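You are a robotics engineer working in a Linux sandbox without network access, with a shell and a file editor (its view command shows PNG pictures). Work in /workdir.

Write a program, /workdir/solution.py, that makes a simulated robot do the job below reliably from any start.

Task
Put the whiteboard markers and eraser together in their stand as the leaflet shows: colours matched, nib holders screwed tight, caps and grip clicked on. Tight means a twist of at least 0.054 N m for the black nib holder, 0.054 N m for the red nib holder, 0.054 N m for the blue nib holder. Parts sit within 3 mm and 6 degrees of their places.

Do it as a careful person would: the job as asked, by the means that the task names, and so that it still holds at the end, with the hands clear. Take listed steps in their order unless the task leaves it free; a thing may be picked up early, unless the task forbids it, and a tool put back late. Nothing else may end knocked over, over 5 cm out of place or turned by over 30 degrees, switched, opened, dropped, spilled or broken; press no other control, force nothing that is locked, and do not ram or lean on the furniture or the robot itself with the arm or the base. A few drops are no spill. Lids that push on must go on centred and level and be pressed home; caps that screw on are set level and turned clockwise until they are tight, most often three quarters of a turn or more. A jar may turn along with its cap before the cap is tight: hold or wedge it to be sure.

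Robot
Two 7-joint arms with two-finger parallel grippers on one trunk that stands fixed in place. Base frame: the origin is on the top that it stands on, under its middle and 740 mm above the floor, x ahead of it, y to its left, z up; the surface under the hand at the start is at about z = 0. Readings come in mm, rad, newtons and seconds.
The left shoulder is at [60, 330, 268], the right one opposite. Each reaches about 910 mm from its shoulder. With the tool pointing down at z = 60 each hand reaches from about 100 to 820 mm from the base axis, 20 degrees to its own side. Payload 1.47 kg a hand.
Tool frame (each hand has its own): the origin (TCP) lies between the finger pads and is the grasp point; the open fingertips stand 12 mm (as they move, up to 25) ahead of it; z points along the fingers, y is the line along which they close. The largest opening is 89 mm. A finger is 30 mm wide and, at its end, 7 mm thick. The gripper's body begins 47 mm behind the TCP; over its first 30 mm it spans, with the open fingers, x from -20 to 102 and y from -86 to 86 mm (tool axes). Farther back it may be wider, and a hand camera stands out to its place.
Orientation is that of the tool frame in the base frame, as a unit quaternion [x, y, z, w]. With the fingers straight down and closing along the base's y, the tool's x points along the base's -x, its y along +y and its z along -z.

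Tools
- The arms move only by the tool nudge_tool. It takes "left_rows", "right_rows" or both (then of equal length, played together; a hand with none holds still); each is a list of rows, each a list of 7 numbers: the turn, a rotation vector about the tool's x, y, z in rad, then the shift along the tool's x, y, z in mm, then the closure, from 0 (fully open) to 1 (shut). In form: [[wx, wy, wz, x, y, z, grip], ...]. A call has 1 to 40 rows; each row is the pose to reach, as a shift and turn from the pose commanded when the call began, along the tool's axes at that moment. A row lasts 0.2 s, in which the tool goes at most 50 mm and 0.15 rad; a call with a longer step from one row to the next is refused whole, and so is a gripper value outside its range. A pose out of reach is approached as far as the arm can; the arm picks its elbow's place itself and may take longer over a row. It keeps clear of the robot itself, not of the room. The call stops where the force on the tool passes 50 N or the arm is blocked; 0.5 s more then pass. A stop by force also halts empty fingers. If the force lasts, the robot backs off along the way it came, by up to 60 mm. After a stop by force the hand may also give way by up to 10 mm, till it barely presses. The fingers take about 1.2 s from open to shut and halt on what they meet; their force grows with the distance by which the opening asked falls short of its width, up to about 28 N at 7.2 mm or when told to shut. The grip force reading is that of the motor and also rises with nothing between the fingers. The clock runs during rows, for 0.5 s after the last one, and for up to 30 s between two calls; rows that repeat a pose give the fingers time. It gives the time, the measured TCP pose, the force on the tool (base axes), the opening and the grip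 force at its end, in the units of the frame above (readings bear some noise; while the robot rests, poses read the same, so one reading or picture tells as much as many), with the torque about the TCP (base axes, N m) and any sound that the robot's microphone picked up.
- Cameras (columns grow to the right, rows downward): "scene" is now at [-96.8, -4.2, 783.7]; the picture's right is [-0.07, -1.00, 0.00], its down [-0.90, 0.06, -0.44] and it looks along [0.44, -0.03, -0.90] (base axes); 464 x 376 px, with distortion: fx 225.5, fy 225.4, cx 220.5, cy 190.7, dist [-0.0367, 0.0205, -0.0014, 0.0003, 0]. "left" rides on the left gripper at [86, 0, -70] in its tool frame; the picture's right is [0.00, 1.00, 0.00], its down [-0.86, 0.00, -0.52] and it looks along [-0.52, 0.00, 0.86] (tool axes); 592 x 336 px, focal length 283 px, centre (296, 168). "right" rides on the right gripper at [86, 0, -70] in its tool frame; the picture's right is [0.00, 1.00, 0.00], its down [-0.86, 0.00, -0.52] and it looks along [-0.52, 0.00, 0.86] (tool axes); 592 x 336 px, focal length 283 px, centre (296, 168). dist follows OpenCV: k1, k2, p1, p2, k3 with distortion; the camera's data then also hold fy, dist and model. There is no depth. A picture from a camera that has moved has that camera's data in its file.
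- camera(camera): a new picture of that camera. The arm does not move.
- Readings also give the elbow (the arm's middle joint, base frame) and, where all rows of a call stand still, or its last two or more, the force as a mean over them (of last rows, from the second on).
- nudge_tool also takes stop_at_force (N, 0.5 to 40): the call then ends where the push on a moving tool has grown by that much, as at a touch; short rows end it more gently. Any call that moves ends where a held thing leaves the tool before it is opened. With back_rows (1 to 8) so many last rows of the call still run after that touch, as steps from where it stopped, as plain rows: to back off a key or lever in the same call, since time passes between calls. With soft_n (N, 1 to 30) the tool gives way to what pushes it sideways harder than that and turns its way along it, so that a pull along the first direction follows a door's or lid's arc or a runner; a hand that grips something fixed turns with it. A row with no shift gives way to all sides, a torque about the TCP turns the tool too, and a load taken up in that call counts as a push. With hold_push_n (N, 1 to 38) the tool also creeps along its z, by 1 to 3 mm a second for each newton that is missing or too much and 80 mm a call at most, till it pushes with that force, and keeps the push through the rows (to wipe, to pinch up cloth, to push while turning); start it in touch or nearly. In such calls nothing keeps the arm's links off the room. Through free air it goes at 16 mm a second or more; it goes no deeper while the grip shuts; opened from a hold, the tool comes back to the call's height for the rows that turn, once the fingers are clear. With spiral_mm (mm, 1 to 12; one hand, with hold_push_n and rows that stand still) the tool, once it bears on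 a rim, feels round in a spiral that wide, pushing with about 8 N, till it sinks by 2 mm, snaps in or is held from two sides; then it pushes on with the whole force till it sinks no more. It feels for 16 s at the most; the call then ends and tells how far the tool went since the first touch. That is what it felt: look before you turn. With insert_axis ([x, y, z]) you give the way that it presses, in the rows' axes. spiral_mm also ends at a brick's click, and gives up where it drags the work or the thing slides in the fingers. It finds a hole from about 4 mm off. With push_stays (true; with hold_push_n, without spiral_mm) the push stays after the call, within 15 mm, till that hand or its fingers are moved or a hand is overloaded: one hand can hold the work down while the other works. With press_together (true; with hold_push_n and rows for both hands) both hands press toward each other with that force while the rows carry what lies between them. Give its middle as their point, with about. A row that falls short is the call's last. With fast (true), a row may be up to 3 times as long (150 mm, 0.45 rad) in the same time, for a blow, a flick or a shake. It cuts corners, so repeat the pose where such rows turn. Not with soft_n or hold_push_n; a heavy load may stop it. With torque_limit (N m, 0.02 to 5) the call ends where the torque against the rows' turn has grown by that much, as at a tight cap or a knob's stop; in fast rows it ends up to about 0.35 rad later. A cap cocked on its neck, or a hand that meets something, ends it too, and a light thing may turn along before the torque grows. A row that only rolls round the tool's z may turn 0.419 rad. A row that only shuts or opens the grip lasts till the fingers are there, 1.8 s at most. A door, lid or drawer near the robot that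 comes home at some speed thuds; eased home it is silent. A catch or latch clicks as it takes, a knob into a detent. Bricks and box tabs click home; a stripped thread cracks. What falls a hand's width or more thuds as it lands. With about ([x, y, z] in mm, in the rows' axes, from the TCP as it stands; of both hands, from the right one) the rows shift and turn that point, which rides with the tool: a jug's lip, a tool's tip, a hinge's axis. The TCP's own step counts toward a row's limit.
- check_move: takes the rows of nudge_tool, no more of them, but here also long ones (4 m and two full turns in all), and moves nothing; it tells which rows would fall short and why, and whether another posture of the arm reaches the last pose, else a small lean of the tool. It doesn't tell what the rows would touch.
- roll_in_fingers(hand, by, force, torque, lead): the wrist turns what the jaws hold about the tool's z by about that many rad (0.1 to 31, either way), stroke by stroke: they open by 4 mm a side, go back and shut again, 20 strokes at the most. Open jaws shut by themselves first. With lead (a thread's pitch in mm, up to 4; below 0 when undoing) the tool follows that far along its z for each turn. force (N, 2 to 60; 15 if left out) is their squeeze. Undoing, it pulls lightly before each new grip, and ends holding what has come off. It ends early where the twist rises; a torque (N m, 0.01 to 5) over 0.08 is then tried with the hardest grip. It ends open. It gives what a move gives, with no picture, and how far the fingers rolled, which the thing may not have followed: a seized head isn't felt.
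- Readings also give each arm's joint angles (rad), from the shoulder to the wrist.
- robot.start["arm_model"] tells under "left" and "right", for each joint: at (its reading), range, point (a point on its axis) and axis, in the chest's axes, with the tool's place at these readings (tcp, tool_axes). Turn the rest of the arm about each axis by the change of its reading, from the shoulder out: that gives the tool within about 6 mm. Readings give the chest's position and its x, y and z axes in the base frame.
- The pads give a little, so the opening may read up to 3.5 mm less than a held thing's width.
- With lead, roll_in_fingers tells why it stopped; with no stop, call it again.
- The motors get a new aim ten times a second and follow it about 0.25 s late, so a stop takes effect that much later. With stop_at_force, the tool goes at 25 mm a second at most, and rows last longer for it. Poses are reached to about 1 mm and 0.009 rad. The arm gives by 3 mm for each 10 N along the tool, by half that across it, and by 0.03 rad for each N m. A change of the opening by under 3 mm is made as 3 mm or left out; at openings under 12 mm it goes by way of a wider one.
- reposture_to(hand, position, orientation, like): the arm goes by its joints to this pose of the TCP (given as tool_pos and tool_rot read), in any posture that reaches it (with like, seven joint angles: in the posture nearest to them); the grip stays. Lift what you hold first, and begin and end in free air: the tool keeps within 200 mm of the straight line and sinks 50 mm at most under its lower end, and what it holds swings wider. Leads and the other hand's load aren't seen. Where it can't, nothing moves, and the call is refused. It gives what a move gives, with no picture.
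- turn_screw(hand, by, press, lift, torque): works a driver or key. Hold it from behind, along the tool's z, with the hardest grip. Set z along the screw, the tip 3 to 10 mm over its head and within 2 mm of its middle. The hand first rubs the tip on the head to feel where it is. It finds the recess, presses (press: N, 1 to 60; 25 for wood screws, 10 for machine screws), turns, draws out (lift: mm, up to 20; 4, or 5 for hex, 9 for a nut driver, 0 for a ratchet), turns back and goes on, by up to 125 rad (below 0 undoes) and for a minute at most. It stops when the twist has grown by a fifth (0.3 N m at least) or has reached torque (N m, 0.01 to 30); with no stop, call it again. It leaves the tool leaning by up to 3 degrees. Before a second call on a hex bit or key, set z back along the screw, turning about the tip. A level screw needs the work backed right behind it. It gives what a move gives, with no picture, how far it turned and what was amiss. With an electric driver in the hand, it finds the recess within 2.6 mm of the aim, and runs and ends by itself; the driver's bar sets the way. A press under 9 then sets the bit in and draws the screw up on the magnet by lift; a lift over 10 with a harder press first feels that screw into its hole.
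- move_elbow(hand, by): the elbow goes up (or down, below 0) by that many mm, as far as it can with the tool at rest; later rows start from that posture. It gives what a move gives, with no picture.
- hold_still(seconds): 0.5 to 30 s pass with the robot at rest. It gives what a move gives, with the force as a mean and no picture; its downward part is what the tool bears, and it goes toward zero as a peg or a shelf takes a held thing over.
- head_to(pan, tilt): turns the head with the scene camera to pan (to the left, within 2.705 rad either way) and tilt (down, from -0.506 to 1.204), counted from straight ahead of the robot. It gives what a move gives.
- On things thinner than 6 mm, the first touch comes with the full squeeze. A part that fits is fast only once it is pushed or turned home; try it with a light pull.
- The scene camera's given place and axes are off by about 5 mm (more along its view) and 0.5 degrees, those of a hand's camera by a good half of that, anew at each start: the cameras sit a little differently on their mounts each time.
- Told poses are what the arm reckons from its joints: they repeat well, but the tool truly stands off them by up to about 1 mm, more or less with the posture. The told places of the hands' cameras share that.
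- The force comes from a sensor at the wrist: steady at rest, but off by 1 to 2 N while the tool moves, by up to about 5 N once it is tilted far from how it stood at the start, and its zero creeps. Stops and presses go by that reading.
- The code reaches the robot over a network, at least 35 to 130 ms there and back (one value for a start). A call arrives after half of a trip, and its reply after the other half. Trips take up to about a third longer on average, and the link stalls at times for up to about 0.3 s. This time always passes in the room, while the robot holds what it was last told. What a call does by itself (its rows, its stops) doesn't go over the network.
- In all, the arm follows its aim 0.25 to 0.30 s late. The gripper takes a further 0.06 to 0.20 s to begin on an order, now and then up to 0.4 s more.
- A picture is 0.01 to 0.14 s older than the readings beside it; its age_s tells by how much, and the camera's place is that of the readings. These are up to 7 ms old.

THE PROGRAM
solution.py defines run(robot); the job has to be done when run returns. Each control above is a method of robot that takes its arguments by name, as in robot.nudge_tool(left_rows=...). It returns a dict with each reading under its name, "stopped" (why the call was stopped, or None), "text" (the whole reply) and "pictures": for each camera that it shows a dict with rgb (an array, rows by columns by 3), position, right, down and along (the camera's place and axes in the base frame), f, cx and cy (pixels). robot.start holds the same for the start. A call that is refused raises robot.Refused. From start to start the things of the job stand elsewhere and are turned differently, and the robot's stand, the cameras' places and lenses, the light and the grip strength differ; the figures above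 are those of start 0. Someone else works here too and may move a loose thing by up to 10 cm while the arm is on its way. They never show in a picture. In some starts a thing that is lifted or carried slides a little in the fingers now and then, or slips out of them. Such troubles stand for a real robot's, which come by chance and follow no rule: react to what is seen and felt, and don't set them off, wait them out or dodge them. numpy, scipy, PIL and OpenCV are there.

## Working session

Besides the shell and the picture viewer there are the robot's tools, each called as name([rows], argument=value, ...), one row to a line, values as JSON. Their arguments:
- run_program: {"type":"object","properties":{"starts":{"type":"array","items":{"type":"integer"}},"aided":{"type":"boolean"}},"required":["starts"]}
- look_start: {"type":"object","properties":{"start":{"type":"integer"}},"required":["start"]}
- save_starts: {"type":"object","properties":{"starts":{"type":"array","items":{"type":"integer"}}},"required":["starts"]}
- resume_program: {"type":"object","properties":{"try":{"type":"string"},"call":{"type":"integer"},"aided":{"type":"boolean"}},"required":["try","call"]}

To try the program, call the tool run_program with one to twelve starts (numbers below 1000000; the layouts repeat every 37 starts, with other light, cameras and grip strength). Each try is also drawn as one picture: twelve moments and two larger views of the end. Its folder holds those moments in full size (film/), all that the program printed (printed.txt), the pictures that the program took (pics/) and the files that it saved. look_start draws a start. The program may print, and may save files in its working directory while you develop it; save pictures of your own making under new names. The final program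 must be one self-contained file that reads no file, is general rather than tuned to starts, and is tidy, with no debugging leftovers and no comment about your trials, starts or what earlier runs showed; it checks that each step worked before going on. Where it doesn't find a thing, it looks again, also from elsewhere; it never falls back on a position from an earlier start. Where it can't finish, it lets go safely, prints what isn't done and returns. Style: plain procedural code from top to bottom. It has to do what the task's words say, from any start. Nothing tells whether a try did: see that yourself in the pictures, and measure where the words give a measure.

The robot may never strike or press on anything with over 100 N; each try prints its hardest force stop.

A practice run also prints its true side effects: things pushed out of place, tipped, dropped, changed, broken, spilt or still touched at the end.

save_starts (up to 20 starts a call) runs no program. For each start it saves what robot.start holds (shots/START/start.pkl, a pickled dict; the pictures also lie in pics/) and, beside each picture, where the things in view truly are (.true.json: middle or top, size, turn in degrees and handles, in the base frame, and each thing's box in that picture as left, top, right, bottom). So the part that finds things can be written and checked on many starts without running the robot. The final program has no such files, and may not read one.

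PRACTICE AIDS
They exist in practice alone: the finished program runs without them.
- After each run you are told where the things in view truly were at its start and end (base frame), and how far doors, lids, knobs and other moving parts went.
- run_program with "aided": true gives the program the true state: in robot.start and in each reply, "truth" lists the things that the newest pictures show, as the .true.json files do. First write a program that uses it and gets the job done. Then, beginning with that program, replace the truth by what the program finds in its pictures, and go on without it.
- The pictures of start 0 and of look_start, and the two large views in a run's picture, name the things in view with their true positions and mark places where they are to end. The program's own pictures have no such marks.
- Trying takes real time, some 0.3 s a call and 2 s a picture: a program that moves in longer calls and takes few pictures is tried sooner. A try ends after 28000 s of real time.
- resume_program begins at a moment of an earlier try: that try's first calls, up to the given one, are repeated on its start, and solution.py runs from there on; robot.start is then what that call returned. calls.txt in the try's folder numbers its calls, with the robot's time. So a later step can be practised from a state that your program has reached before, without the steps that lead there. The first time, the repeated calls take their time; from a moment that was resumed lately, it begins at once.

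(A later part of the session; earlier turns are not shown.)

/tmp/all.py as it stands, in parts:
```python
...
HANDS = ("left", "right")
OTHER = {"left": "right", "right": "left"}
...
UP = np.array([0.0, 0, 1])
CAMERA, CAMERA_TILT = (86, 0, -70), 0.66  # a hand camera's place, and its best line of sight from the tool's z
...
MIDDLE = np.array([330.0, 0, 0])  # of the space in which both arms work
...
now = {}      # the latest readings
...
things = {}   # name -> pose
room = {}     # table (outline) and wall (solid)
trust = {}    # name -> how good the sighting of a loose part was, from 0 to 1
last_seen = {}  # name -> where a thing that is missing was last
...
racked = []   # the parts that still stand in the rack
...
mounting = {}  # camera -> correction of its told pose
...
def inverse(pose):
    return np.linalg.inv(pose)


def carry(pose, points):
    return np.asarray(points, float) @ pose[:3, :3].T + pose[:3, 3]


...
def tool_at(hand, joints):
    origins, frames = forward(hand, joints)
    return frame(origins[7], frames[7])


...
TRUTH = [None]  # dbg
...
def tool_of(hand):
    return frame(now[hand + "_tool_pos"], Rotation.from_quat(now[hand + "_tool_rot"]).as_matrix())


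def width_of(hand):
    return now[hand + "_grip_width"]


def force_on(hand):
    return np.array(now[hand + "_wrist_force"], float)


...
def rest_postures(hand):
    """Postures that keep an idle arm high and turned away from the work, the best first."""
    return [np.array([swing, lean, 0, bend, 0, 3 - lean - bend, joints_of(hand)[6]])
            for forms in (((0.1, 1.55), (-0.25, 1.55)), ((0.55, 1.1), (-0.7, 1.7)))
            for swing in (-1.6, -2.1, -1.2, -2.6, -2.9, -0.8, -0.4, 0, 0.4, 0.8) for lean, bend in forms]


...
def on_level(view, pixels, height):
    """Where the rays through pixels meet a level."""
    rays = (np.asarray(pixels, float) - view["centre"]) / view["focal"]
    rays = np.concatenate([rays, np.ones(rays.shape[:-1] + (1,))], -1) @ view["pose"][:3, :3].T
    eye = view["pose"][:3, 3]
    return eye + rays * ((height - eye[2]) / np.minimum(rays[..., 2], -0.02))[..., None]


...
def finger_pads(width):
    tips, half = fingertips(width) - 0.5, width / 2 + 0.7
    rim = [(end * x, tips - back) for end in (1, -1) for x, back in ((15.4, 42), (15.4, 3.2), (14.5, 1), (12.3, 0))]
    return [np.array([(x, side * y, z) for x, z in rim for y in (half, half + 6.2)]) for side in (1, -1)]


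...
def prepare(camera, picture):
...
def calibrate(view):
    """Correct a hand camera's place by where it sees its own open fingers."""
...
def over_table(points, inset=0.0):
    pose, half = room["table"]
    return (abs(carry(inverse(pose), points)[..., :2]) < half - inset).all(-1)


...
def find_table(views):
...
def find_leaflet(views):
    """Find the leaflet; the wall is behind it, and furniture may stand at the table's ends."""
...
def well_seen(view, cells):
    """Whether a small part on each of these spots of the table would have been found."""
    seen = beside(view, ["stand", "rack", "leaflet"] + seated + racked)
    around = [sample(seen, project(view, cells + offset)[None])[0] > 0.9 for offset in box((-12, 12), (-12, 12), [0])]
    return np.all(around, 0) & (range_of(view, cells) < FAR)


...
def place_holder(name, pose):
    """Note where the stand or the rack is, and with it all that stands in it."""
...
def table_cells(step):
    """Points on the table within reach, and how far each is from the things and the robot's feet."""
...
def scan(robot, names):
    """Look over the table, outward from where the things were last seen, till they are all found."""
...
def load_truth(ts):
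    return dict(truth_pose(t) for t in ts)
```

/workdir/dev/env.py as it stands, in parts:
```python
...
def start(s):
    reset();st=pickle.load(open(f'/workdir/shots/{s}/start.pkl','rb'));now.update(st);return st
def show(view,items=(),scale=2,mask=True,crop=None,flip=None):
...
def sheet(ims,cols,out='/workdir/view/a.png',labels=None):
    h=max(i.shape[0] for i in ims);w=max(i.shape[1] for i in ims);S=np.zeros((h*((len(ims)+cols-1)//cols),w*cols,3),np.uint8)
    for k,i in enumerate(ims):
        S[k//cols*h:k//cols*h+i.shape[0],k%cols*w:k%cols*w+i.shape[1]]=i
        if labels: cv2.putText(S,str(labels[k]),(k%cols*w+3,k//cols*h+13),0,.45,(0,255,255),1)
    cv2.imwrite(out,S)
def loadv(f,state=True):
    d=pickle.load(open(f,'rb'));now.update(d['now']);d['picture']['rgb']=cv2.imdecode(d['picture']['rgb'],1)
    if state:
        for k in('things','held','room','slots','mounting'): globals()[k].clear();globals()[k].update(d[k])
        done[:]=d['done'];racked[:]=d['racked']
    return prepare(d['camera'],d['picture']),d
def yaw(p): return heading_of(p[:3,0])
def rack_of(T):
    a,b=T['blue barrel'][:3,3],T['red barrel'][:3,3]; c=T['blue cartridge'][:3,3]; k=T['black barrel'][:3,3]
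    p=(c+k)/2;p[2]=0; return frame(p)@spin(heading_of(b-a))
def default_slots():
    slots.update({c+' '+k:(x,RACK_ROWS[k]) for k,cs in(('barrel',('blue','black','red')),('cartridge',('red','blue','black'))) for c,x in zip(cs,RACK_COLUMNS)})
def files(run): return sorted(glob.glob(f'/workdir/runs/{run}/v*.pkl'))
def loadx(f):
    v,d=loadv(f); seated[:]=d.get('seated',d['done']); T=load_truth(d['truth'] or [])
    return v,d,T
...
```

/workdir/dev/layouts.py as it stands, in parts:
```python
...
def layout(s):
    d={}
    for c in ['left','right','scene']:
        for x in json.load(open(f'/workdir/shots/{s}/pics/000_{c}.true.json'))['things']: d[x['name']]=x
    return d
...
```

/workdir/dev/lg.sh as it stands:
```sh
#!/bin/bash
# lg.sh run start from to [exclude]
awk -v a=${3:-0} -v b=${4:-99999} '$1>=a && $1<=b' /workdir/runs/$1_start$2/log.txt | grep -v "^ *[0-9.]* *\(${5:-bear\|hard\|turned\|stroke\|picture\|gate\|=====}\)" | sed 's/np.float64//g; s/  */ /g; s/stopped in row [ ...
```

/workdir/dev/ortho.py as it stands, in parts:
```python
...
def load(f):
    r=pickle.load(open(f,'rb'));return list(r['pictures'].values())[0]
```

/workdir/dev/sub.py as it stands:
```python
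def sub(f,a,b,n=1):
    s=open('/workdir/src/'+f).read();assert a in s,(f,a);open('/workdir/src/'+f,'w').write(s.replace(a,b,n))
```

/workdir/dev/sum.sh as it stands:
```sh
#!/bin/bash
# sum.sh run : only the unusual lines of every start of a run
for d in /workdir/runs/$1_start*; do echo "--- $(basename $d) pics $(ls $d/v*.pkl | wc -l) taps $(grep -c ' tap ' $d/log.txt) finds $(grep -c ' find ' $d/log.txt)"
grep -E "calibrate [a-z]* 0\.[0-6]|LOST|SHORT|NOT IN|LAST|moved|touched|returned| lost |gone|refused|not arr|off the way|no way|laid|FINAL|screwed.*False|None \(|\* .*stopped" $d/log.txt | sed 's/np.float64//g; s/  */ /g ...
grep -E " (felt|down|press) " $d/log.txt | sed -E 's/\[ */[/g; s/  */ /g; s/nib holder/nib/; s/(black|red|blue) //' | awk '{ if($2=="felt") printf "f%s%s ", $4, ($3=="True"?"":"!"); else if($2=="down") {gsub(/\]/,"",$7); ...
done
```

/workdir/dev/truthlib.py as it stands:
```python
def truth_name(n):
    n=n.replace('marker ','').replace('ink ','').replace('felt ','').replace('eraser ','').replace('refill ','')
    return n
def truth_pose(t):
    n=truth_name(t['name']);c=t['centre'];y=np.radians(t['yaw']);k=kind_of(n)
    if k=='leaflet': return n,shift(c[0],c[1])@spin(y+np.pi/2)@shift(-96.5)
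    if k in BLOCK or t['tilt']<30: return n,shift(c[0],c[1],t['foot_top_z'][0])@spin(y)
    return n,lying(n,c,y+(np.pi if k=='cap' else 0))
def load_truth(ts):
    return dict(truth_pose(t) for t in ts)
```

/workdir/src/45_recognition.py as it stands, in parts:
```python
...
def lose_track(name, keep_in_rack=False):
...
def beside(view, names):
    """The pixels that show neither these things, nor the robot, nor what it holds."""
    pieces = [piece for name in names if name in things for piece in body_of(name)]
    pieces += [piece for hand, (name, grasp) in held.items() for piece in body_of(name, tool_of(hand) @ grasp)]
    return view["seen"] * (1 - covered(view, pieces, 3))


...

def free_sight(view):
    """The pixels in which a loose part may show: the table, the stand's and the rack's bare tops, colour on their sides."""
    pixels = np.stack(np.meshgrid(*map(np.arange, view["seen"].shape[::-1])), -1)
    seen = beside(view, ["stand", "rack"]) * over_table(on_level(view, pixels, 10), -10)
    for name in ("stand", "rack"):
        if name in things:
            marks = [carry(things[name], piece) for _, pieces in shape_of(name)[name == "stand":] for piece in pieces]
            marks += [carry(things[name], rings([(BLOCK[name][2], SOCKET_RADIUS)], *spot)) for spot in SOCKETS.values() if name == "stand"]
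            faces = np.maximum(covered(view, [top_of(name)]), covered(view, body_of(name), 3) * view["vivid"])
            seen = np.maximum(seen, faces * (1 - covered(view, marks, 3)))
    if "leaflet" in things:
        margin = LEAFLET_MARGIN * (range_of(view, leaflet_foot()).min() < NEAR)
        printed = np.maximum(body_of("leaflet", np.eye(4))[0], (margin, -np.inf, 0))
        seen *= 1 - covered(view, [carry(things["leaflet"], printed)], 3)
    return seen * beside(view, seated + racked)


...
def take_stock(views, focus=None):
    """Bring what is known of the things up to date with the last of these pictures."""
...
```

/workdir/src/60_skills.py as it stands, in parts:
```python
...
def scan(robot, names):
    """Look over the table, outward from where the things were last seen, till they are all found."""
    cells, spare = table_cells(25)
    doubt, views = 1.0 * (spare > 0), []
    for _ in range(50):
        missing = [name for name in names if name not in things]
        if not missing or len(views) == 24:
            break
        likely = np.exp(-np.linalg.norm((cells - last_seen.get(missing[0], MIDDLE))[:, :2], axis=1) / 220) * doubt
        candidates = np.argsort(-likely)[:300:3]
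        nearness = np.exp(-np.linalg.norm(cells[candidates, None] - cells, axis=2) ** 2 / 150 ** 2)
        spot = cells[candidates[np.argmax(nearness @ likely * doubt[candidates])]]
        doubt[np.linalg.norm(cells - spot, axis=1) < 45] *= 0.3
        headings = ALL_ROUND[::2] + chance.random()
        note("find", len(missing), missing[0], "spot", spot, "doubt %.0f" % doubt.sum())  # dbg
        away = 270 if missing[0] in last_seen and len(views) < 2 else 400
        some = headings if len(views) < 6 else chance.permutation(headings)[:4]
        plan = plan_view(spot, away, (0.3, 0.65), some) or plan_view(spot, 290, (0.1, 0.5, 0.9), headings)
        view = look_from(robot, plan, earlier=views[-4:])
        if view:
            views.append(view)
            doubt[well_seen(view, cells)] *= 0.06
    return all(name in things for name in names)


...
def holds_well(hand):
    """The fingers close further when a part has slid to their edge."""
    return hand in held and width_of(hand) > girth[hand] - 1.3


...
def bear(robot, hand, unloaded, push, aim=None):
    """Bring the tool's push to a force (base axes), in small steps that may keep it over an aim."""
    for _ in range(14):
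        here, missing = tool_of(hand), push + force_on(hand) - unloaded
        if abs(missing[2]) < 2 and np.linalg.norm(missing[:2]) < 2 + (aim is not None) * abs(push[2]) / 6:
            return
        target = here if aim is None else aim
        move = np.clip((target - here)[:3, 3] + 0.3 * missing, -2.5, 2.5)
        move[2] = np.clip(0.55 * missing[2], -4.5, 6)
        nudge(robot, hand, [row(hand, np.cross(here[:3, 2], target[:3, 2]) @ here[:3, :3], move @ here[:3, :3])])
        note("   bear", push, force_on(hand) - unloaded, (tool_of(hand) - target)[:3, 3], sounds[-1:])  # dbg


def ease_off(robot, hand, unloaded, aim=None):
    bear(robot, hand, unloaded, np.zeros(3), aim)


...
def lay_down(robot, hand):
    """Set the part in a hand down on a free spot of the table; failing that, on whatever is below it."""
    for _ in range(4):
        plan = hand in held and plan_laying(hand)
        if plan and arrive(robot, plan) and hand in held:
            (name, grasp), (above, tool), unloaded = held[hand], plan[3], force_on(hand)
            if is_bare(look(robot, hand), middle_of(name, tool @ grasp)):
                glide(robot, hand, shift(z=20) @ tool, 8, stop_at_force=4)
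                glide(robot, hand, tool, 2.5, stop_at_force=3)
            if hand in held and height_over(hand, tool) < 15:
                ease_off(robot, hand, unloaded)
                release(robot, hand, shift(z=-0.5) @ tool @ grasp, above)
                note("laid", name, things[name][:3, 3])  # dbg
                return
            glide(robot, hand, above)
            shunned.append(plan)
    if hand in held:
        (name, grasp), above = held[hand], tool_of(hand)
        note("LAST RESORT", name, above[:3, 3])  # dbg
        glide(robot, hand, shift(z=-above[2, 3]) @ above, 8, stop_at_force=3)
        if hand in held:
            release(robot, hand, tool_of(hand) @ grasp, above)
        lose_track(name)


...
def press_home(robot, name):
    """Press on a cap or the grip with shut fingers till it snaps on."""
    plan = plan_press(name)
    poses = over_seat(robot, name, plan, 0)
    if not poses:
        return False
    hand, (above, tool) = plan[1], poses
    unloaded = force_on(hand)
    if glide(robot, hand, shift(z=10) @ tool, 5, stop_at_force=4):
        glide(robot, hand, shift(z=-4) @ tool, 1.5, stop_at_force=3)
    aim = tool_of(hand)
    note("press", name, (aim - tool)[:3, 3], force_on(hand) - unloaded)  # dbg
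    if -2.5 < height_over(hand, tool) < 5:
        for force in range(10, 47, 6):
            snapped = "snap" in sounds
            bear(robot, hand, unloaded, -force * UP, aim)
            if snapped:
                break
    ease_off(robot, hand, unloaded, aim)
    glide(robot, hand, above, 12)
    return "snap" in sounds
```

View /workdir/view/a.png

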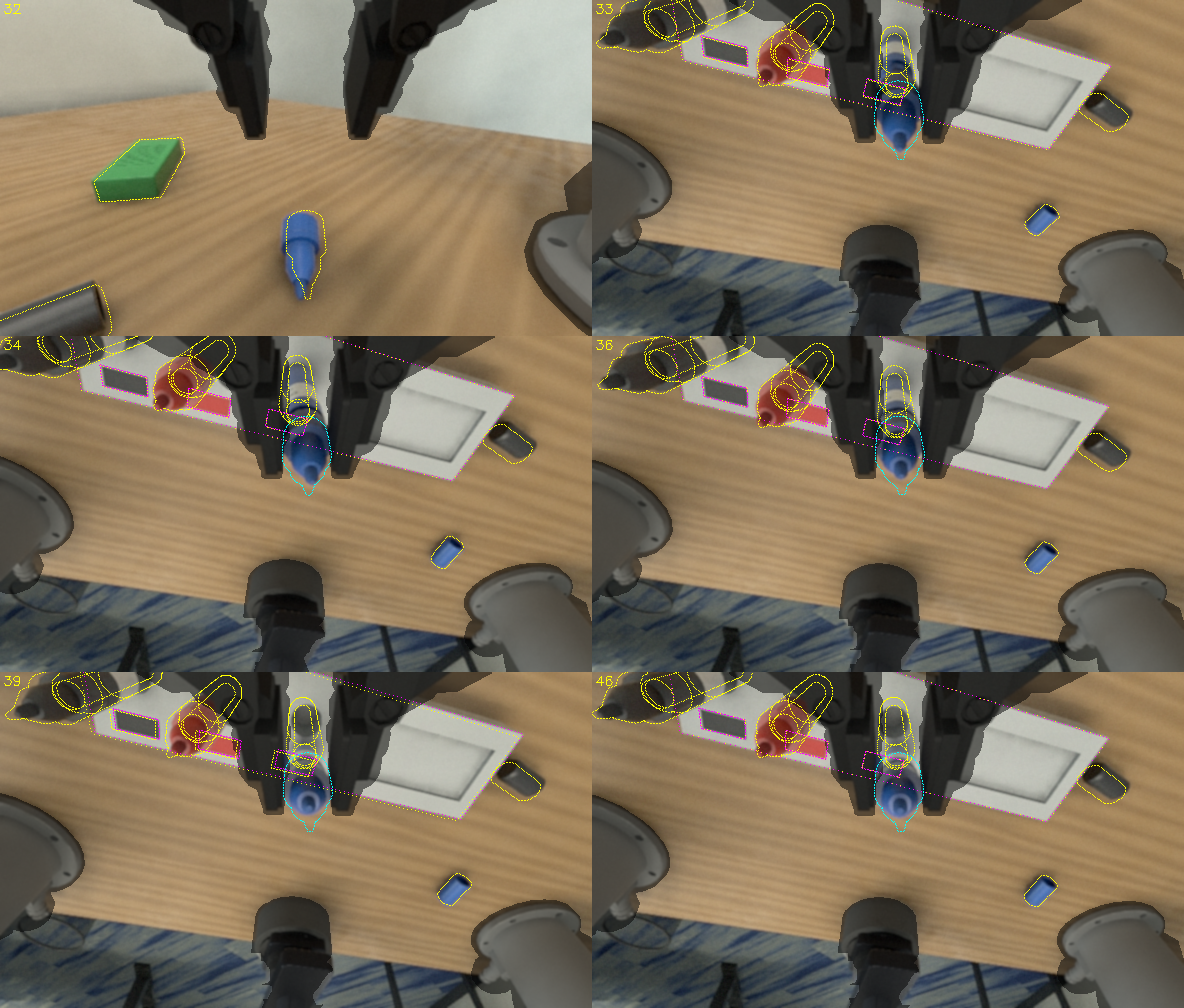

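```bash
cd /workdir; W=140 dev/lg.sh 039 101 2060 2102 'shade\|noted\|hard\|turned\|stroke\|=====\|bare\|tracked\|hold' | tail -22; echo; grep -h -A3 " felt " runs/03[039]_start*/log.txt | grep -v "hold\|tap\|picture\|follow\|noted\|shade" | awk '$2=="felt"{f=$3" "$4; next} $2=="down" && f{print $3, f, $0; f=""}' | sed 's/\[ */[/; s/  */ /g' | awk '$1=="nib"{gsub(/\]/,"",$11); printf "%s%s>%.1f ", $3, ($2=="True"?"":"!"), $11}'; echo; N=40 W=130 dev/sum.sh 039 | awk '/start102/{p=1} p' | grep -v "it sank"
```

```text
2085.7 bear [ -0. -0. -10.] [ 0.8 -0.4 10.4] [ 0.1 -0.3 -0.5] []
2086.5 bear [ -0. -0. -16.] [-2.3 1.9 15.8] [ 0.2 -0.3 -0.6] []
2087.3 bear [ -0. -0. -22.] [-2.4 2.9 24.1] [ 0.2 -0.4 -0.7] []
2088.1 bear [ -0. -0. -22.] [ 0.5 0. 20. ] [ 0.1 -0.3 -0.7] []
2088.9 bear [ -0. -0. -28.] [-2.4 5. 30.2] [ 0.2 -0.1 -0.9] []
2089.7 bear [ -0. -0. -28.] [ 0.4 -1.7 23. ] [ 0.2 0. -0.8] []
2090.6 bear [ -0. -0. -28.] [-0.1 1.9 30.5] [ 0.3 -0.3 -0.8] []
2091.3 bear [ -0. -0. -28.] [ 1.1 -1.3 26.7] [ 0.3 -0.2 -0.7] []
2092.1 bear [ -0. -0. -34.] [-2. 3.3 37.2] [ 0.2 -0.4 -0.9] []
2092.9 bear [ -0. -0. -34.] [-0.1 -0.7 30.9] [ 0.2 -0.2 -0.8] []
2093.8 bear [ -0. -0. -34.] [-0.5 1.6 36.4] [ 0.4 -0.2 -0.9] []
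2094.6 bear [ -0. -0. -34.] [ 1.9 -2.9 29.3] [ 0.1 -0.3 -0.8] []
2095.4 bear [ -0. -0. -34.] [ 0.2 1.1 36.8] [ 0.1 -0.3 -0.9] []
2096.2 bear [ -0. -0. -34.] [ 0.1 -1.8 32.3] [ 0.4 -0.2 -0.9] []
2097.0 bear [ -0. -0. -40.] [-1.6 3.8 42.6] [ 0.2 -0.2 -1.1] []
2097.8 bear [ -0. -0. -40.] [ 0.2 -1.7 38.2] [ 0.1 -0.2 -1. ] []
2098.8 *  (left hand): the force on the tool passed its limit at 51 N (the readings are from after the stop) []
2098.8 bear [ -0. -0. -46.] [-0.2 2. 4.1] [ 1.3 -0.9 -0.4] []
2099.6 bear [ -0. -0. -46.] [ 1. 0.2 10.2] [ 1.6 -1.2 -0.4] []
2100.4 bear [ -0. -0. -46.] [-0.9 5.3 21.7] [ 1.5 -1.2 -0.7] []
2101.2 bear [ -0. -0. -46.] [ 0. 4.6 28.6] [ 1.4 -1.2 -0.8] []
2102.0 bear [ -0. -0. -46.] [-0.1 2.9 37.1] [ 1.1 -1.4 -0.9] []


--- 039_start102 pics 68 taps 49 finds 20
 508.1 plan red nib holder None (0.0, (0.4), (0.78))
 538.7 laid red nib holder [ 160.77 -134.51 14.79]
1024.8 laid red cap [130.54 -25.32 10.5 ]
1187.8 *  (right hand): the held thing left the tool []
1187.8 LOST grip [ 516.8 -227. 98.7]
1246.8 FINAL ('', 10)
bar28 bar1 bar24 bar0 bar27 bar0 car-0 car-0 car-0 f-2.2 nib3 nib1 f2.0 nib-0 f0.8 nib-0 cap-3 P1 cap13 cap-5 cap13 cap-5 cap-1 P1 cap-0 P1 f-0.7 pad0 f0.9 gri-0 P1 
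--- 039_start103 pics 48 taps 29 finds 4
 945.1 *  (right hand): the arm was blocked []
 952.8 *  (right hand): the arm was blocked []
 965.0 FINAL ('', 11)
bar0 bar0 bar0 car-0 car66 car-0 car0 f-0.6 nib1 f-0.8 nib2 nib0 f-0.1 nib1 nib-0 cap-0 P1 cap0 P1 cap-2 P1 f4.8 pad-0 f-0.2 gri1 P1 
--- 039_start105 pics 59 taps 28 finds 9
 45.6 gone black nib holder [ 226.98 -320.41 14.79]
 318.9 laid black nib holder [179.7 -76.27 14.79]
 359.8 laid black nib holder [178.77 -71. 14.79]
 990.4 *  (right hand): the held thing left the tool []
 990.4 LOST pad [474.4 -41.3 86.4]
1085.1 FINAL ('', 12)
bar26 bar-0 bar0 bar28 bar0 car1 car-1 car70 car0 f5.1 f3.8 f3.4 nib-0 f2.3 nib-0 f4.3 nib1 nib0 cap1 P1 cap2 P1 cap1 P1 f0.4 pad0 f0.5 gri0 P1 
--- 039_start106 pics 47 taps 26 finds 3
 0.0 calibrate left 0.68 [-0.44 -1.46 0.85]
 673.3 moved black cap [165.21 -24.55 10.5 ] [143.11 -51.63 10.5 ]
 947.2 FINAL ('', 10)
bar28 bar0 bar24 bar0 bar27 bar0 car-0 car-0 car0 f-0.4 nib2 nib-0 f-0.0 nib-0 f0.8 nib-0 cap-3 P1 cap-1 P1 cap-4 P1 f-0.2 pad3 pad-0 f0.7 gri2 gri-0 P1 
--- 039_start110 pics 0 taps 0 finds 0

--- 039_start112 pics 76 taps 23 finds 9
 155.5 lost rack
 260.8 plan black nib holder None (0.75, (0.33), (0.56))
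 288.8 laid black nib holder [ 336.33 -143.6 14.79]
 460.5 plan red nib holder None (0.0, (0.49), (0.88))
 505.6 laid red nib holder [ 298.89 -127.6 14.79]
 888.1 plan black cap None (0.0, (0.42), (0.78))
 926.6 laid black cap [302.2 107.34 10.5 ]
1025.4 plan red cap None (0.0, (0.38), (0.78))
1028.5 refused reposture_to it found no way there; nothing moved
1028.5 off the way left None [ 0.66 0.31 1.14 2.28 -0.41 0.77 0.8 ] [1.06 0.39 0.55 2.06 0.04 0.92 0.94]
1029.9 refused reposture_to it found no way there; nothing moved
1029.9 off the way left None [ 0.66 0.31 1.14 2.28 -0.41 0.77 0.8 ] [ 0.85 0.35 0.85 2.17 -0.19 0.84 0.88]
1029.9 refused reposture_to it found no way there; nothing moved
1029.9 off the way left None [ 0.66 0.31 1.14 2.28 -0.41 0.77 0.8 ] [ 0.85 0.35 0.85 2.17 -0.19 0.84 0.88]
1031.3 refused reposture_to it found no way there; nothing moved
1031.3 off the way left None [ 0.66 0.31 1.14 2.28 -0.41 0.77 0.8 ] [ 0.78 0.32 0.97 2.23 -0.28 0.8 0.83]
1031.3 not arrived left [ 0.66 0.31 1.14 2.28 -0.41 0.77 0.8 ] [ 0.78 0.32 0.97 2.23 -0.28 0.8 0.83]
1031.3 plan red cap None (0.75, (0.63), (0.63))
1063.1 laid red cap [323.01 127.75 10.5 ]
1095.9 no way right [-2.03 0.1 -0.08 1.55 0.01 1.35 -0.3 ] [ 0.4 -0.25 0. 1.55 0. 1.7 -0.3 ]
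1095.9 no way right [-2.03 0.1 -0.08 1.55 0.01 1.35 -0.3 ] [ 0.8 -0.25 0. 1.55 0. 1.7 -0.3 ]
1095.9 no way right [-2.03 0.1 -0.08 1.55 0.01 1.35 -0.3 ] [ 0. -0.25 0. 1.55 0. 1.7 -0.3 ]
1155.7 no way right [ 0.38 -0.25 0.01 1.54 0. 1.71 -0.3 ] [-1.6 0.1 0. 1.55 0. 1.35 -0.3 ]
1155.7 no way right [ 0.38 -0.25 0.01 1.54 0. 1.71 -0.3 ] [-1.6 -0.25 0. 1.55 0. 1.7 -0.3 ]
1155.7 no way right [ 0.38 -0.25 0.01 1.54 0. 1.71 -0.3 ] [-2.1 0.1 0. 1.55 0. 1.35 -0.3 ]
1195.4 plan blue cap None (0.0, (0.43), (0.66))
1222.1 laid blue cap [309.06 95.71 10.5 ]
1252.4 no way right [-1.54 0.1 -0.06 1.55 0. 1.35 -0.3 ] [ 0.8 -0.25 0. 1.55 0. 1.7 -0.3 ]
1252.4 no way right [-1.54 0.1 -0.06 1.55 0. 1.35 -0.3 ] [ 0.8 0.1 0. 1.55 0. 1.35 -0.3 ]
1252.4 no way right [-1.54 0.1 -0.06 1.55 0. 1.35 -0.3 ] [ 0.4 -0.25 0. 1.55 0. 1.7 -0.3 ]
1273.8 no way left [-1.41 0.1 -0.2 1.55 0.02 1.35 -1.97] [ 1.05 0.41 0.38 1.58 -0.16 1.18 -0.1 ]
1273.8 not arrived left [ 1.05 0.41 0.38 1.58 -0.16 1.18 -0.1 ] [-1.41 0.1 -0.2 1.55 0.02 1.35 -1.97]
1289.1 no way left [-1.41 0.1 -0.2 1.55 0.02 1.35 -1.97] [ 0.85 0.46 0.65 1.58 -0.29 1.2 -1.85]
1289.1 not arrived left [ 0.85 0.46 0.65 1.58 -0.29 1.2 -1.85] [-1.41 0.1 -0.2 1.55 0.02 1.35 -1.97]
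1350.4 laid blue cap [320. 110. 0.]
1353.0 moved blue cap [320. 110. 0.] [320.19 109.94 -0. ]
1540.8 FINAL ('', 9)
bar28 bar0 bar26 bar-0 bar23 bar-1 car-0 car0 car0 f0.1 nib-0 f1.9 nib-1 f2.1 nib0 cap1 P1 cap-0 P1 cap0 cap0 P1 f-0.2 pad4 pad-0 f0.9 gri-1 P1 
--- 039_start122 pics 55 taps 28 finds 7
 851.9 refused reposture_to it found no way there; nothing moved
 851.9 off the way right None [-0.76 0.6 1.74 2.34 0.23 1.43 -2.13] [-0.34 0.19 0.97 2.26 0.36 1.53 -0.73]
 930.7 refused reposture_to it found no way there; nothing moved
 930.7 off the way right None [-0.75 0.53 1.73 2.35 0.4 1.24 -2.06] [-0.54 0.19 1.08 2.49 0.72 1.04 -0.58]
 949.0 off the way right None [-0.77 0.75 2.04 1.66 0.31 1.84 -1.47] [-0.97 0.49 2. 1.64 0.5 1.95 -1.68]
 999.2 refused reposture_to it found no way there; nothing moved
 999.2 off the way left None [-0.81 0.62 1.73 2.32 0.13 1.56 -2.2 ] [-0.64 0.07 1.19 2.37 0.38 1.61 -0.9 ]
1057.9 touched pad [0.62 0.3 4.83] [0.5 0.7 1.6]
1058.7 SHORT pad [-0.58 -0.2 5.83]
1066.6 gone pad [369.78 69.6 -0. ]
1066.6 moved pad [369.78 69.6 -0. ] [346.49 121.07 -0. ]
1151.8 laid grip [320. -10. 0.]
1230.5 FINAL ('', 10)
bar24 bar0 bar26 bar-1 bar26 bar-1 car69 car1 car-0 car1 f1.8 nib1 nib-0 f2.2 nib1 nib-1 f-0.2 nib0 cap-1 P0 cap-2 P1 cap1 P1 f-0.3 pad0 f-0.6 gri-0 P1 
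--- 039_start133 pics 54 taps 28 finds 16
 980.8 FINAL ('', 12)
bar28 bar-0 bar27 bar-1 bar28 bar-0 car-1 car70 car0 car-0 f-1.0 nib1 nib-1 f0.3 nib-1 f0.7 nib-0 cap-0 P1 cap1 P1 cap-1 P1 f0.2 pad0 f0.2 gri-0 P1 ls: cannot access '/workdir/runs/039_start110/v*.pkl': No such file or directory
```

```bash
cd /workdir; W=140 dev/lg.sh 039 103 925 970 'shade\|noted\|hard\|turned\|stroke\|=====\|bare\|tracked\|hold' | tail -42; python3 - <<'EOF'
import glob,re,numpy as np
K=[]
for f in glob.glob('/workdir/runs/03[039]_start*/log.txt'):
    last=None
    for l in open(f):
        w=l.replace('[',' ').replace(']',' ').split()
        if len(w)>8 and w[1]=='bear':
            t,push,fz=float(w[0]),-float(w[4]),float(w[7])
            if last and t-last[0]<1.3 and last[1]>5 and push>5:
                mv=np.clip(0.55*(last[1]-push),-4.5,6)
                if abs(mv)>1.5: K.append((last[1]-fz)/mv)
            last=t,fz
print(len(K),np.percentile(K,[1,10,25,50,75,90,99]))
EOF
```

```text
 926.0 picture 47 right
 926.0 follow stand [-0.57 0.13] 0.0 sup 0.99 agr 0.78 sight 0.39 r 240 steep 0.71
 926.0 shown grip 1.00
 932.4 press grip [0.04 0.1 1.3 ] [-0.1 -0.5 1. ]
 933.2 bear [ -0. -0. -10.] [-0.3 -0.8 5.1] [ 0.1 0.1 -0.2] []
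 934.0 bear [ -0. -0. -10.] [-1.2 -2.9 9.4] [ 0.3 0.7 -0.2] []
 934.8 bear [ -0. -0. -16.] [-0.1 -0.9 11.8] [ 0.2 0.7 -0.3] []
 935.8 bear [ -0. -0. -16.] [ 0.2 0.3 14.3] [ 0.4 0.8 -0.3] []
 936.6 bear [ -0. -0. -22.] [ 0. -2.1 19.6] [ 0.3 0.8 -0.5] []
 937.4 bear [ -0. -0. -22.] [ 0.4 1. 19.8] [ 0. 0.5 -0.5] []
 938.2 bear [ -0. -0. -22.] [ 0.4 0.5 21.3] [ 0. 0.4 -0.5] []
 939.0 bear [ -0. -0. -28.] [-1.2 -2. 26.7] [ 0.2 0.7 -0.6] []
 939.8 bear [ -0. -0. -34.] [-1. -1.8 30.6] [ 0.4 0.8 -0.7] []
 940.6 bear [ -0. -0. -34.] [ 1.1 1.2 31.9] [ 0.2 0.6 -0.7] []
 941.4 bear [ -0. -0. -34.] [ 0. 0.1 32.9] [ 0.4 0.5 -0.7] []
 942.2 *  None ['heard: snap']
 942.2 bear [ -0. -0. -40.] [-0.8 -1.6 36.6] [ 0.2 0.6 -1.9] ['snap']
 943.0 bear [ -0. -0. -40.] [ 0.9 1.6 37.2] [ 0.1 0.4 -1.9] ['snap']
 943.8 bear [ -0. -0. -40.] [-0.8 -0.8 40.5] [ 0.1 0.6 -2. ] ['snap']
 945.1 *  (right hand): the arm was blocked []
 945.1 bear [ -0. -0. -46.] [-0.3 -2.6 3.1] [-0.1 0.1 -1.3] ['snap']
 945.9 bear [ -0. -0. -46.] [-0.6 -2.4 7.8] [-0.2 0.4 -1.4] ['snap']
 946.7 bear [ -0. -0. -46.] [-1.6 -4.3 14.2] [-0.1 0.4 -1.5] ['snap']
 947.5 bear [ -0. -0. -46.] [-1.8 -3.3 18.2] [-0.1 0.5 -1.6] ['snap']
 948.3 bear [ -0. -0. -46.] [-1.8 -4.2 22.9] [ 0. 0.5 -1.7] ['snap']
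 949.1 bear [ -0. -0. -46.] [-2.3 -4.1 28.4] [ 0.2 0.5 -1.7] ['snap']
 949.9 bear [ -0. -0. -46.] [-0.9 -1.9 31.9] [ 0. 0.4 -1.8] ['snap']
 950.7 bear [ -0. -0. -46.] [-2.8 -5.4 38.7] [ 0.2 0.6 -1.8] ['snap']
 951.5 bear [ -0. -0. -46.] [ 0.1 -0.1 39.2] [-0.1 -0.1 -1.8] ['snap']
 952.8 *  (right hand): the arm was blocked []
 952.8 bear [ -0. -0. -46.] [-0.8 -2.2 3.4] [ 0.3 -0.5 -1.3] ['snap']
 953.5 bear [ -0. -0. -46.] [-0.8 -4.2 9.2] [ 0.4 0. -1.3] ['snap']
 954.3 bear [ -0. -0. -46.] [-1.9 -6.8 15.4] [ 0.4 0.2 -1.4] ['snap']
 955.1 bear [ -0. -0. -46.] [-0.3 -2.4 18.3] [ 0.5 -0.1 -1.5] ['snap']
 955.9 bear [ -0. -0. -46.] [-0.3 -4.8 23.4] [ 0.4 -0.1 -1.6] ['snap']
 956.7 bear [0. 0. 0.] [ 1.8 3. 15. ] [ 0.2 -0.5 -1.4] ['snap']
 957.5 bear [0. 0. 0.] [2.3 3. 8.4] [-0.2 -0.9 -1.4] ['snap']
 958.3 bear [0. 0. 0.] [0.7 0.7 3.5] [-0.3 -0.9 -1.2] ['snap']
 959.1 bear [0. 0. 0.] [ 0.5 -0.6 3.4] [-0.6 -1.1 -1.2] ['snap']
 960.0 bear [0. 0. 0.] [-0.1 -0.1 0.1] [-0.8 -0.1 -1. ] ['snap']
 965.0 picture 48 scene
 965.0 FINAL ('', 11)
919 [0.06790076 0.76094561 1.13484848 1.45454545 1.89966555 2.93368467
 4.40413075]
```

```bash
cd /workdir; python3 - <<'EOF'
exec(open('/workdir/dev/sub.py').read())
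sub('45_recognition.py','''def free_sight(view):
    """The pixels in which a loose part may show: the table, the stand's and the rack's bare tops, colour on their sides."""
    pixels = np.stack(np.meshgrid(*map(np.arange, view["seen"].shape[::-1])), -1)
    seen = beside(view, ["stand", "rack"]) * over_table(on_level(view, pixels, 10), -10)
''','''def table_sight(view):
    """The pixels that show the table; near its edge, the wood tells just how far it goes."""
    pixels = np.stack(np.meshgrid(*map(np.arange, view["seen"].shape[::-1])), -1)
    spots, spanned = on_level(view, pixels, 10), np.zeros(view["seen"].shape, np.uint8)
    wood = pixels[(view["maps"]["wood"] > 0.7) & over_table(spots, -10)]
    if len(wood):
        cv2.fillConvexPoly(spanned, cv2.convexHull(wood.astype(np.int32)), 1)
    return spanned | over_table(spots, 25)


def free_sight(view):
    """The pixels in which a loose part may show: the table, the stand's and the rack's bare tops, colour on their sides."""
    seen = beside(view, ["stand", "rack"]) * table_sight(view)
''')
sub('60_skills.py','''    for _ in range(14):
        here, missing = tool_of(hand), push + force_on(hand) - unloaded
        if abs(missing[2]) < 2 and np.linalg.norm(missing[:2]) < 2 + (aim is not None) * abs(push[2]) / 6:
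            return
        target = here if aim is None else aim
        move = np.clip((target - here)[:3, 3] + 0.3 * missing, -2.5, 2.5)
        move[2] = np.clip(0.55 * missing[2], -4.5, 6)
''','''    give, was_missing = 0.52, 0
    for _ in range(14):
        here, missing = tool_of(hand), push + force_on(hand) - unloaded
        if abs(missing[2]) < 2 and np.linalg.norm(missing[:2]) < 2 + (aim is not None) * abs(push[2]) / 6:
            return
        if missing[2] * was_missing < -6:  # overshot: the arm is stiff in this posture
            give = max(0.55 * give, 0.25)
        target, was_missing = here if aim is None else aim, missing[2]
        move = np.clip((target - here)[:3, 3] + 0.3 * missing, -2.5, 2.5)
        move[2] = np.clip(give * missing[2], -4.5, 6)
''')
sub('60_skills.py','''        for force in range(10, 47, 6):
            snapped = "snap" in sounds
            bear(robot, hand, unloaded, -force * UP, aim)
            if snapped:
                break
''','''        for force in (10, 16, 22, 28, 33, 37, 41, 44):
            bear(robot, hand, unloaded, -force * UP, aim)
            if "snap" in sounds and force > 25:
                break
''')
sub('60_skills.py','''        ease_off(robot, hand, unloaded)
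        if not sank:
            break
    ease_off(robot, hand, unloaded)
    return holds_well(hand) and deep and (rests or hangs)
''','''        ease_off(robot, hand, unloaded)
        if not sank:
            break
    ease_off(robot, hand, unloaded)
    if kind == "nib holder":  # one that sinks nowhere has caught its thread, and would draw the barrel out with it
        return hand in held and rests and (deep or holds_well(hand) and height < entrance + 3)
    return holds_well(hand) and deep and (rests or hangs)
''')
EOF
python3 - <<'EOF'
exec(open('/workdir/dev/env.py').read())
for i in (4,6,34,36,40):
    v,d,T=loadx(f'/workdir/runs/039_start100/v{i:03d}.pkl'); TRUTH[0]=d['truth']; lose_track('black nib holder'); trust.clear(); print('--',i); take_stock([v])
EOF
cat dev/t_free.py | head -40
```

```text
-- 4
  15.9 search rack 0.75 [188.  60.] [array([0.77, 1.  , 0.74])]
  15.9    noted pad ['[-4. -1. -2.]'] r 350 
  15.9    noted blue cap ['[-4.4 -2.1 -0.5]'] r 483 
  15.9    noted red nib holder ['[-2.4 -1.4  0.1]'] r 315 
  15.9    noted black cap ['[-3.3 -1.7 -0.5]'] r 405 
-- 6
  24.1    follow stand [ 3.48 -1.48] 0.2 sup 1.00 agr 1.00 sight 0.17 r 300 steep 0.95
  24.1    follow rack [-0.72 -0.  ] -0.2 sup 0.76 agr 1.00 sight 1.00 r 324 steep 0.90
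  24.1    noted pad ['[-3.5 -2.3 -2. ]'] r 449 
  24.1    noted blue nib holder ['[-2.2 -3.   0.1]'] r 510 
  24.1    noted red nib holder ['[-1.8 -1.1  0.1]'] r 358 
  24.1    noted red cap ['[-2.7 -2.8 -0.5]'] r 455 
  24.1    noted black cap ['[-2.9 -3.4 -0.5]'] r 539 
-- 34
-- 36
-- 40
 371.5    follow stand [ 0.13 -1.23] 0.5 sup 0.96 agr 1.00 sight 0.32 r 661 steep 0.44
 371.5    noted pad ['[-4.  -2.4 -2. ]'] r 450 
 371.5    noted blue nib holder ['[-3.8 -2.6  0.1]'] r 399 
 371.5    noted blue cap ['[-2.4 -2.  -0.5]'] r 354 
 371.5    noted red nib holder ['[-3.3 -6.5  0.1]'] r 551 
 371.5    noted red cap ['[-3.7 -3.3 -0.5]'] r 444 
 371.5    noted black cap ['[-2.3 -2.1 -0.5]'] r 368 
# t_free.py run ids : pictures with free_sight mask darkened and truth leaflet offset
import sys
exec(open('/workdir/dev/env.py').read())
run=sys.argv[1]; ids=eval(sys.argv[2]); ims=[]
for i in ids:
    v,d,T=loadx(f'/workdir/runs/{run}/v{i:03d}.pkl')
    if 'leaflet' in T: print(i,'leaflet believed-true',(inverse(T['leaflet'])@things['leaflet'])[:2,3],np.degrees(turn_between(T['leaflet'],things['leaflet'])[2]))
    ims.append(show(dict(v,seen=free_sight(v)),[(shape_of('leaflet'),things['leaflet'],(0,255,255))],1.2))
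sheet(ims,2,labels=ids)
```

```bash
cd /workdir; cat > dev/t_scan.py <<'EOF'
import sys
exec(open('/workdir/dev/env.py').read())
note=lambda *a:None
def fake_look(robot,plan,focus=None,earlier=()):
    if plan is None: return None
    h=plan[1]
    for hand,q in((h,plan[2][0]),(OTHER[h],rest_postures(OTHER[h])[0])):
        t=tool_at(hand,q); now[hand+'_joint angles']=q; now[hand+'_tool_pos']=t[:3,3]; now[hand+'_tool_rot']=Rotation.from_matrix(t[:3,:3]).as_quat()
    t=tool_of(h); R=t[:3,:3]
    pic=dict(ST['pictures'][h],position=carry(t,CAMERA),right=R@(0,1,0),down=R@(-.86,0,-.52),along=R@(-.52,0,.86))
    v=prepare(h,pic); COUNT[0]+=1; FIRST[well_seen(v,CELLS)&(FIRST>90)]=COUNT[0]
    return v
look_from=fake_look
res=[]
for s in eval(sys.argv[1]):
    ST=start(s); L=load_truth(layout(s).values()); default_slots(); racked[:]=list(slots)
    views=[prepare('scene',ST['pictures']['scene'])]; find_table(views); find_leaflet(views)
    if 'stand' not in L or 'leaflet' not in things: continue
    try: rk=rack_of(L)
    except KeyError: continue
    things['stand']=L['stand']; place_holder('rack',rk)
    CELLS,sp=table_cells(25); CELLS=CELLS[(sp>25)&over_table(CELLS,30)&(np.linalg.norm(CELLS-(300,0,0),axis=1)<760)]
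    CELLS=CELLS[carry(inverse(things['leaflet']),CELLS)[:,0]<0]
    FIRST=np.full(len(CELLS),99);COUNT=[0]
    scan(None,['pad']); res.append(FIRST)
    print(s,COUNT,np.percentile(FIRST,[50,75,90,95]),'never %.3f'%(FIRST>90).mean(),CELLS[FIRST>90][::6,:2].astype(int).tolist()[:8],flush=True)
F=np.concatenate(res); print('all',np.percentile(F,[50,75,90,95]),'never %.3f'%(F>90).mean())
EOF
time python3 dev/t_scan.py "[26,1,2,7,13,21]"
```

```text
26 [24] [ 5.  9. 17. 24.] never 0.004 [[475, -725]]
1 [24] [ 2.  4. 15. 99.] never 0.051 [[-25, -675], [50, -700], [300, -725], [400, -750], [450, -700], [475, -650], [500, 375]]
2 [24] [ 3.  5. 10. 15.] never 0.037 [[-25, 575], [0, 650], [50, 625], [325, -550], [400, -575], [450, -575]]
7 [24] [ 3.  8. 16. 99.] never 0.077 [[-25, -550], [0, -550], [25, -525], [50, 650], [100, 650], [150, 625], [200, 650], [250, 675]]
13 [24] [ 4. 12. 20. 20.] never 0.013 [[25, 250], [450, -725]]
all [ 3.  9. 17. 24.] never 0.039
real	0m41.349s
user	0m28.791s
sys	0m10.822s
```

```bash
cd /workdir; python3 - <<'EOF'
exec(open('/workdir/dev/sub.py').read())
sub('60_skills.py','''        if not missing or len(views) == 24:
            break
        likely = np.exp(-np.linalg.norm((cells - last_seen.get(missing[0], MIDDLE))[:, :2], axis=1) / 220) * doubt
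''','''        if not missing or len(views) == 30:
            break
        off = np.linalg.norm((cells - last_seen.get(missing[0], MIDDLE))[:, :2], axis=1)
        likely = np.exp(-off / (200 + 5 * len(views) ** 2)) * doubt
''')
sub('60_skills.py','''doubt[np.linalg.norm(cells - spot, axis=1) < 45] *= 0.3''','''doubt[np.linalg.norm(cells - spot, axis=1) < 60] *= 0.3''')
EOF
time python3 dev/t_scan.py "[26,1,2,7,13,21]"
```

```text
26 [30] [5. 6. 7. 9.] never 0.003 [[400, -575]]
1 [30] [2. 4. 8. 9.] never 0.000 []
2 [30] [3. 5. 6. 9.] never 0.002 [[375, -575]]
7 [30] [3. 6. 7. 9.] never 0.002 [[25, -250]]
13 [30] [4. 8. 8. 8.] never 0.000 []
all [3. 6. 8. 9.] never 0.002
real	0m59.408s
user	0m31.948s
sys	0m24.937s
```

```bash
cd /workdir; sed -i 's/len(views) == 30/len(views) == 24/' src/60_skills.py; cat > dev/t_start.py <<'EOF'
exec(open('/workdir/dev/env.py').read())
import os
from multiprocessing import Pool
def one(s):
    N=[]; globals()['note']=lambda *a:N.append(a)
    st=start(s); L=load_truth(layout(s).values()); L0=load_truth(layout(s%37).values())
    for h in HANDS: calibrate(prepare(h,st['pictures'][h]))
    views=[prepare('scene',st['pictures']['scene'])]; find_table(views); find_leaflet(views)
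    pose,half=room['table']; lf=L.get('leaflet',L0.get('leaflet'))
    e=(inverse(lf)@things['leaflet'])[:2,3] if lf is not None and 'leaflet' in things else None
    return s,[float(n[2]) for n in N if n[0]=='calibrate'],[float(n[1]) for n in N if n[0]=='leaflet'],np.sort(half),pose[:2,3],(np.degrees(yaw(pose))+45)%90-45,e
with Pool(2) as p: R=p.map(one,sorted(int(x) for x in os.listdir('/workdir/shots') if x.isdigit() and int(x)>36))
for s,c,l,half,mid,a,e in R:
    if min(c)<.75 or l[0]<.6 or abs(half-(445,675)).max()>45 or abs(a)>2 or e is None or abs(e).max()>15: print(s,s%37,c,l,half,mid,'%.1f'%a,e)
print(len(R))
EOF
time python3 dev/t_start.py
```

```text
200 15 [0.64, 0.96] [0.92] [444. 668.] [372.  88.] 0.0 [-2.01 -9.47]
208 23 [0.91, 0.7] [0.87] [440. 668.] [ 376. -152.] 0.0 [-0.42 -3.74]
210 25 [0.56, 0.84] [0.86] [444. 664.] [380. 228.] 0.0 None
214 29 [0.67, 0.92] [0.75] [440. 664.] [496. -20.] 0.0 [-11.95  -5.09]
215 30 [0.65, 0.93] [0.93] [444. 668.] [276.  96.] 0.0 [-5.24 -1.33]
221 36 [0.94, 0.96] [0.84] [448. 680.] [344. 108.] 0.0 [15.91  2.78]
222 0 [0.74, 0.82] [0.8] [440.97 666.61] [384.83  96.25] 0.9 [5.26 0.44]
223 1 [0.52, 0.74] [0.81] [436. 664.] [  52. -204.] 0.0 None
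225 3 [0.74, 0.93] [0.81] [444. 664.] [380. 100.] 0.0 [ 1.62 -1.54]
227 5 [0.95, 0.78] [0.83] [444. 672.] [380.  60.] 0.0 None
229 7 [0.76, 0.96] [0.7] [452. 680.] [396.  60.] 0.0 [17.4   2.32]
234 12 [0.63, 0.8] [0.83] [440. 660.] [384. 240.] 0.0 None
237 15 [0.63, 0.88] [0.92] [444. 664.] [372. 100.] 0.0 [-3.6  -2.72]
240 18 [0.65, 0.91] [0.81] [444. 668.] [380.  96.] 0.0 [1.21 0.61]
246 24 [0.84, 0.69] [0.89] [444. 668.] [ 380. -152.] 0.0 [ 1.43 -4.57]
247 25 [0.65, 0.94] [0.94] [452.73 683.21] [383.82 260.03] -0.4 [7.89 7.4 ]
251 29 [0.53, 0.86] [0.77] [448. 672.] [512. -36.] 0.0 [3.66 1.98]
252 30 [0.69, 0.96] [0.95] [448.54 675.75] [275.69 105.56] 0.5 [-2.79  4.1 ]
254 32 [0.96, 0.95] [0.84] [436. 664.] [364. -44.] 0.0 [-16.77   8.55]
256 34 [0.95, 0.72] [0.9] [444. 664.] [ 388. -140.] 0.0 [7.69 5.67]
257 35 [0.92, 0.95] [0.82] [440.89 664.85] [372.17  57.67] -1.1 None
258 36 [0.93, 0.96] [0.79] [452. 680.] [348. 100.] 0.0 [19.3  -5.96]
259 0 [0.96, 0.88] [0.81] [440. 672.] [368. 100.] 0.0 None
260 1 [0.42, 0.74] [0.81] [444. 672.] [  60. -204.] 0.0 None
262 3 [0.51, 0.95] [0.88] [436. 656.] [364.  92.] 0.0 [-13.15  -3.43]
263 4 [0.82, 0.96] [0.75] [446.09 673.66] [383.58  60.47] -0.6 None
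264 5 [0.96, 0.82] [0.76] [436. 664.] [356.  60.] 0.0 None
266 7 [0.73, 0.9] [0.65] [444. 672.] [388.  44.] 0.0 [ 7.35 -4.17]
269 10 [0.96, 0.96] [0.82] [454.97 687.41] [396.16 -49.68] 0.7 [16.24  0.38]
271 12 [0.66, 0.95] [0.79] [444. 668.] [380. 256.] 0.0 None
272 13 [0.89, 0.94] [0.84] [444. 672.] [ 372. -236.] 0.0 [-2.37 15.24]
273 14 [0.87, 0.9] [0.68] [444. 672.] [380.  52.] 0.0 None
274 15 [0.65, 0.91] [0.9] [440. 664.] [376. 100.] 0.0 [-3.76 -1.26]
277 18 [0.67, 0.96] [0.86] [448. 672.] [376. 100.] 0.0 [-1.6  -4.35]
81
real	0m30.132s
user	0m52.347s
sys	0m0.674s
```

```bash
cd /workdir; python3 - <<'EOF'
exec(open('/workdir/dev/env.py').read())
ims=[]
for s in (260,223,251,262):
    st=start(s); v=prepare('left',st['pictures']['left']); calibrate(v); v=prepare('left',st['pictures']['left'])
    ims.append(show(v,[([("black", finger_pads(width_of('left')))],tool_of('left'),(0,255,255))],1,mask=False))
sheet(ims,2)
for run in ('039_start106','039_start101','039_start100'):
    print(run)
    d=pickle.load(open(files(run)[0],'rb')); print({h:np.round(m[:3,3],2) for h,m in d['mounting'].items()})
    for f in files(run)[:60]:
        d=pickle.load(open(f,'rb'))
        h=d['camera']
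        if h!='scene' and d['now'][h+'_grip_width']>88:
            v,d=loadv(f); mounting.clear(); N=[]; note=lambda *a:N.append(a); calibrate(prepare(h,d['picture'])); print(f[-7:-4],h[0],N[0][2],np.round(mounting[h][:3,3],2) if h in mounting else None,end=' | ')
    print()
EOF
```

```text
   0.0 calibrate left 0.42 [ 2.9  -1.82  1.41]
   0.0 calibrate left 0.52 [ 1.   -3.51 -1.05]
   0.0 calibrate left 0.53 [-2.16  3.24  0.62]
   0.0 calibrate left 0.51 [2.46 4.8  2.07]
039_start106
{'left': array([ 1.43,  0.05, -0.96]), 'right': array([-0.42,  0.73,  7.09])}
001 r 0.89 [0.56 0.18 6.15] | 002 r 0.92 [0.8  0.27 6.11] | 003 r 0.88 [ 0.87 -0.38  5.78] | 
039_start101
{'left': array([ 4.16,  1.41, -0.15]), 'right': array([-1.5 ,  0.92,  1.85])}
001 r 0.85 [-0.55  0.57  1.48] | 002 r 0.88 [-0.63  0.16  1.98] | 003 r 0.96 [-0.75  0.52  1.72] | 004 r 0.92 [-0.61  0.41  1.57] | 005 r 0.96 [-0.31 -0.15  1.47] | 051 r 0.86 [-1.09  0.6   1.77] | 052 r 0.89 [-0.36  0.16  1.31] | 053 r 0.96 [-0.62 -0.08  1.55] | 054 l 0.95 [ 4.45  0.59 -1.22] | 055 r 0.79 [-1.75  0.74  1.37] | 056 l 0.96 [4.7  1.66 0.4 ] | 058 l 0.30 None | 060 l 0.74 [ 4.57  1.54 -0.46] | 
039_start100
{'left': array([-1.4 , -0.72,  7.5 ]), 'right': array([ 0.55, -0.84,  4.42])}
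001 l 0.82 [-1.41 -0.63  7.71] | 002 l 0.77 [-2.2  -1.05  7.35] | 003 l 0.77 [-1.87 -1.3   7.19] | 004 l 0.22 None | 005 l 0.78 [-1.86 -1.47  7.31] | 006 l 0.60 [-1.66 -1.15  7.25] | 007 l 0.80 [-1.55 -1.76  7.1 ] | 008 r 0.93 [-1.14  0.57  5.31] | 009 r 0.96 [-1.27 -0.41  4.95] | 010 r 0.93 [-1.52 -0.97  4.66] | 011 r 0.96 [-0.16 -1.58  3.97] | 012 r 0.95 [ 0.1  -1.5   4.45] | 013 r 0.95 [-0.73 -1.95  4.11] | 014 r 0.88 [-1.25 -0.43  4.89] | 036 l 0.65 [-2.13 -1.62  6.71] | 038 l 0.93 [-0.98 -0.58  7.56] | 039 r 0.48 None | 040 r 0.85 [-1.03 -0.27  4.76] | 041 r 0.96 [-1.23 -0.48  4.66] | 042 l 0.74 [-0.95 -1.17  7.11] | 043 r 0.68 [-0.97 -1.18  4.26] | 045 r 0.94 [ 0.23 -0.61  4.76] | 046 l 0.35 None | 047 l 0.59 [-1.63 -0.64  7.49] | 048 r 0.65 [ 0.38 -1.08  4.35] | 049 l 0.79 [-1.3  -1.34  7.47] | 050 r 0.79 [ 0.36 -0.39  4.71] | 051 l 0.53 [-1.64 -0.17  6.48] | 052 r 0.82 [-0.74 -1.68  4.39] | 054 r 0.80 [ 0.31 -1.76  3.36] | 056 r 0.80 [-0.34 -1.84  3.71] | 057 l 0.34 None | 058 r 0.82 [-1.67 -0.96  3.81] | 060 r 0.72 [ 0.6  -0.99  4.13] | 
```

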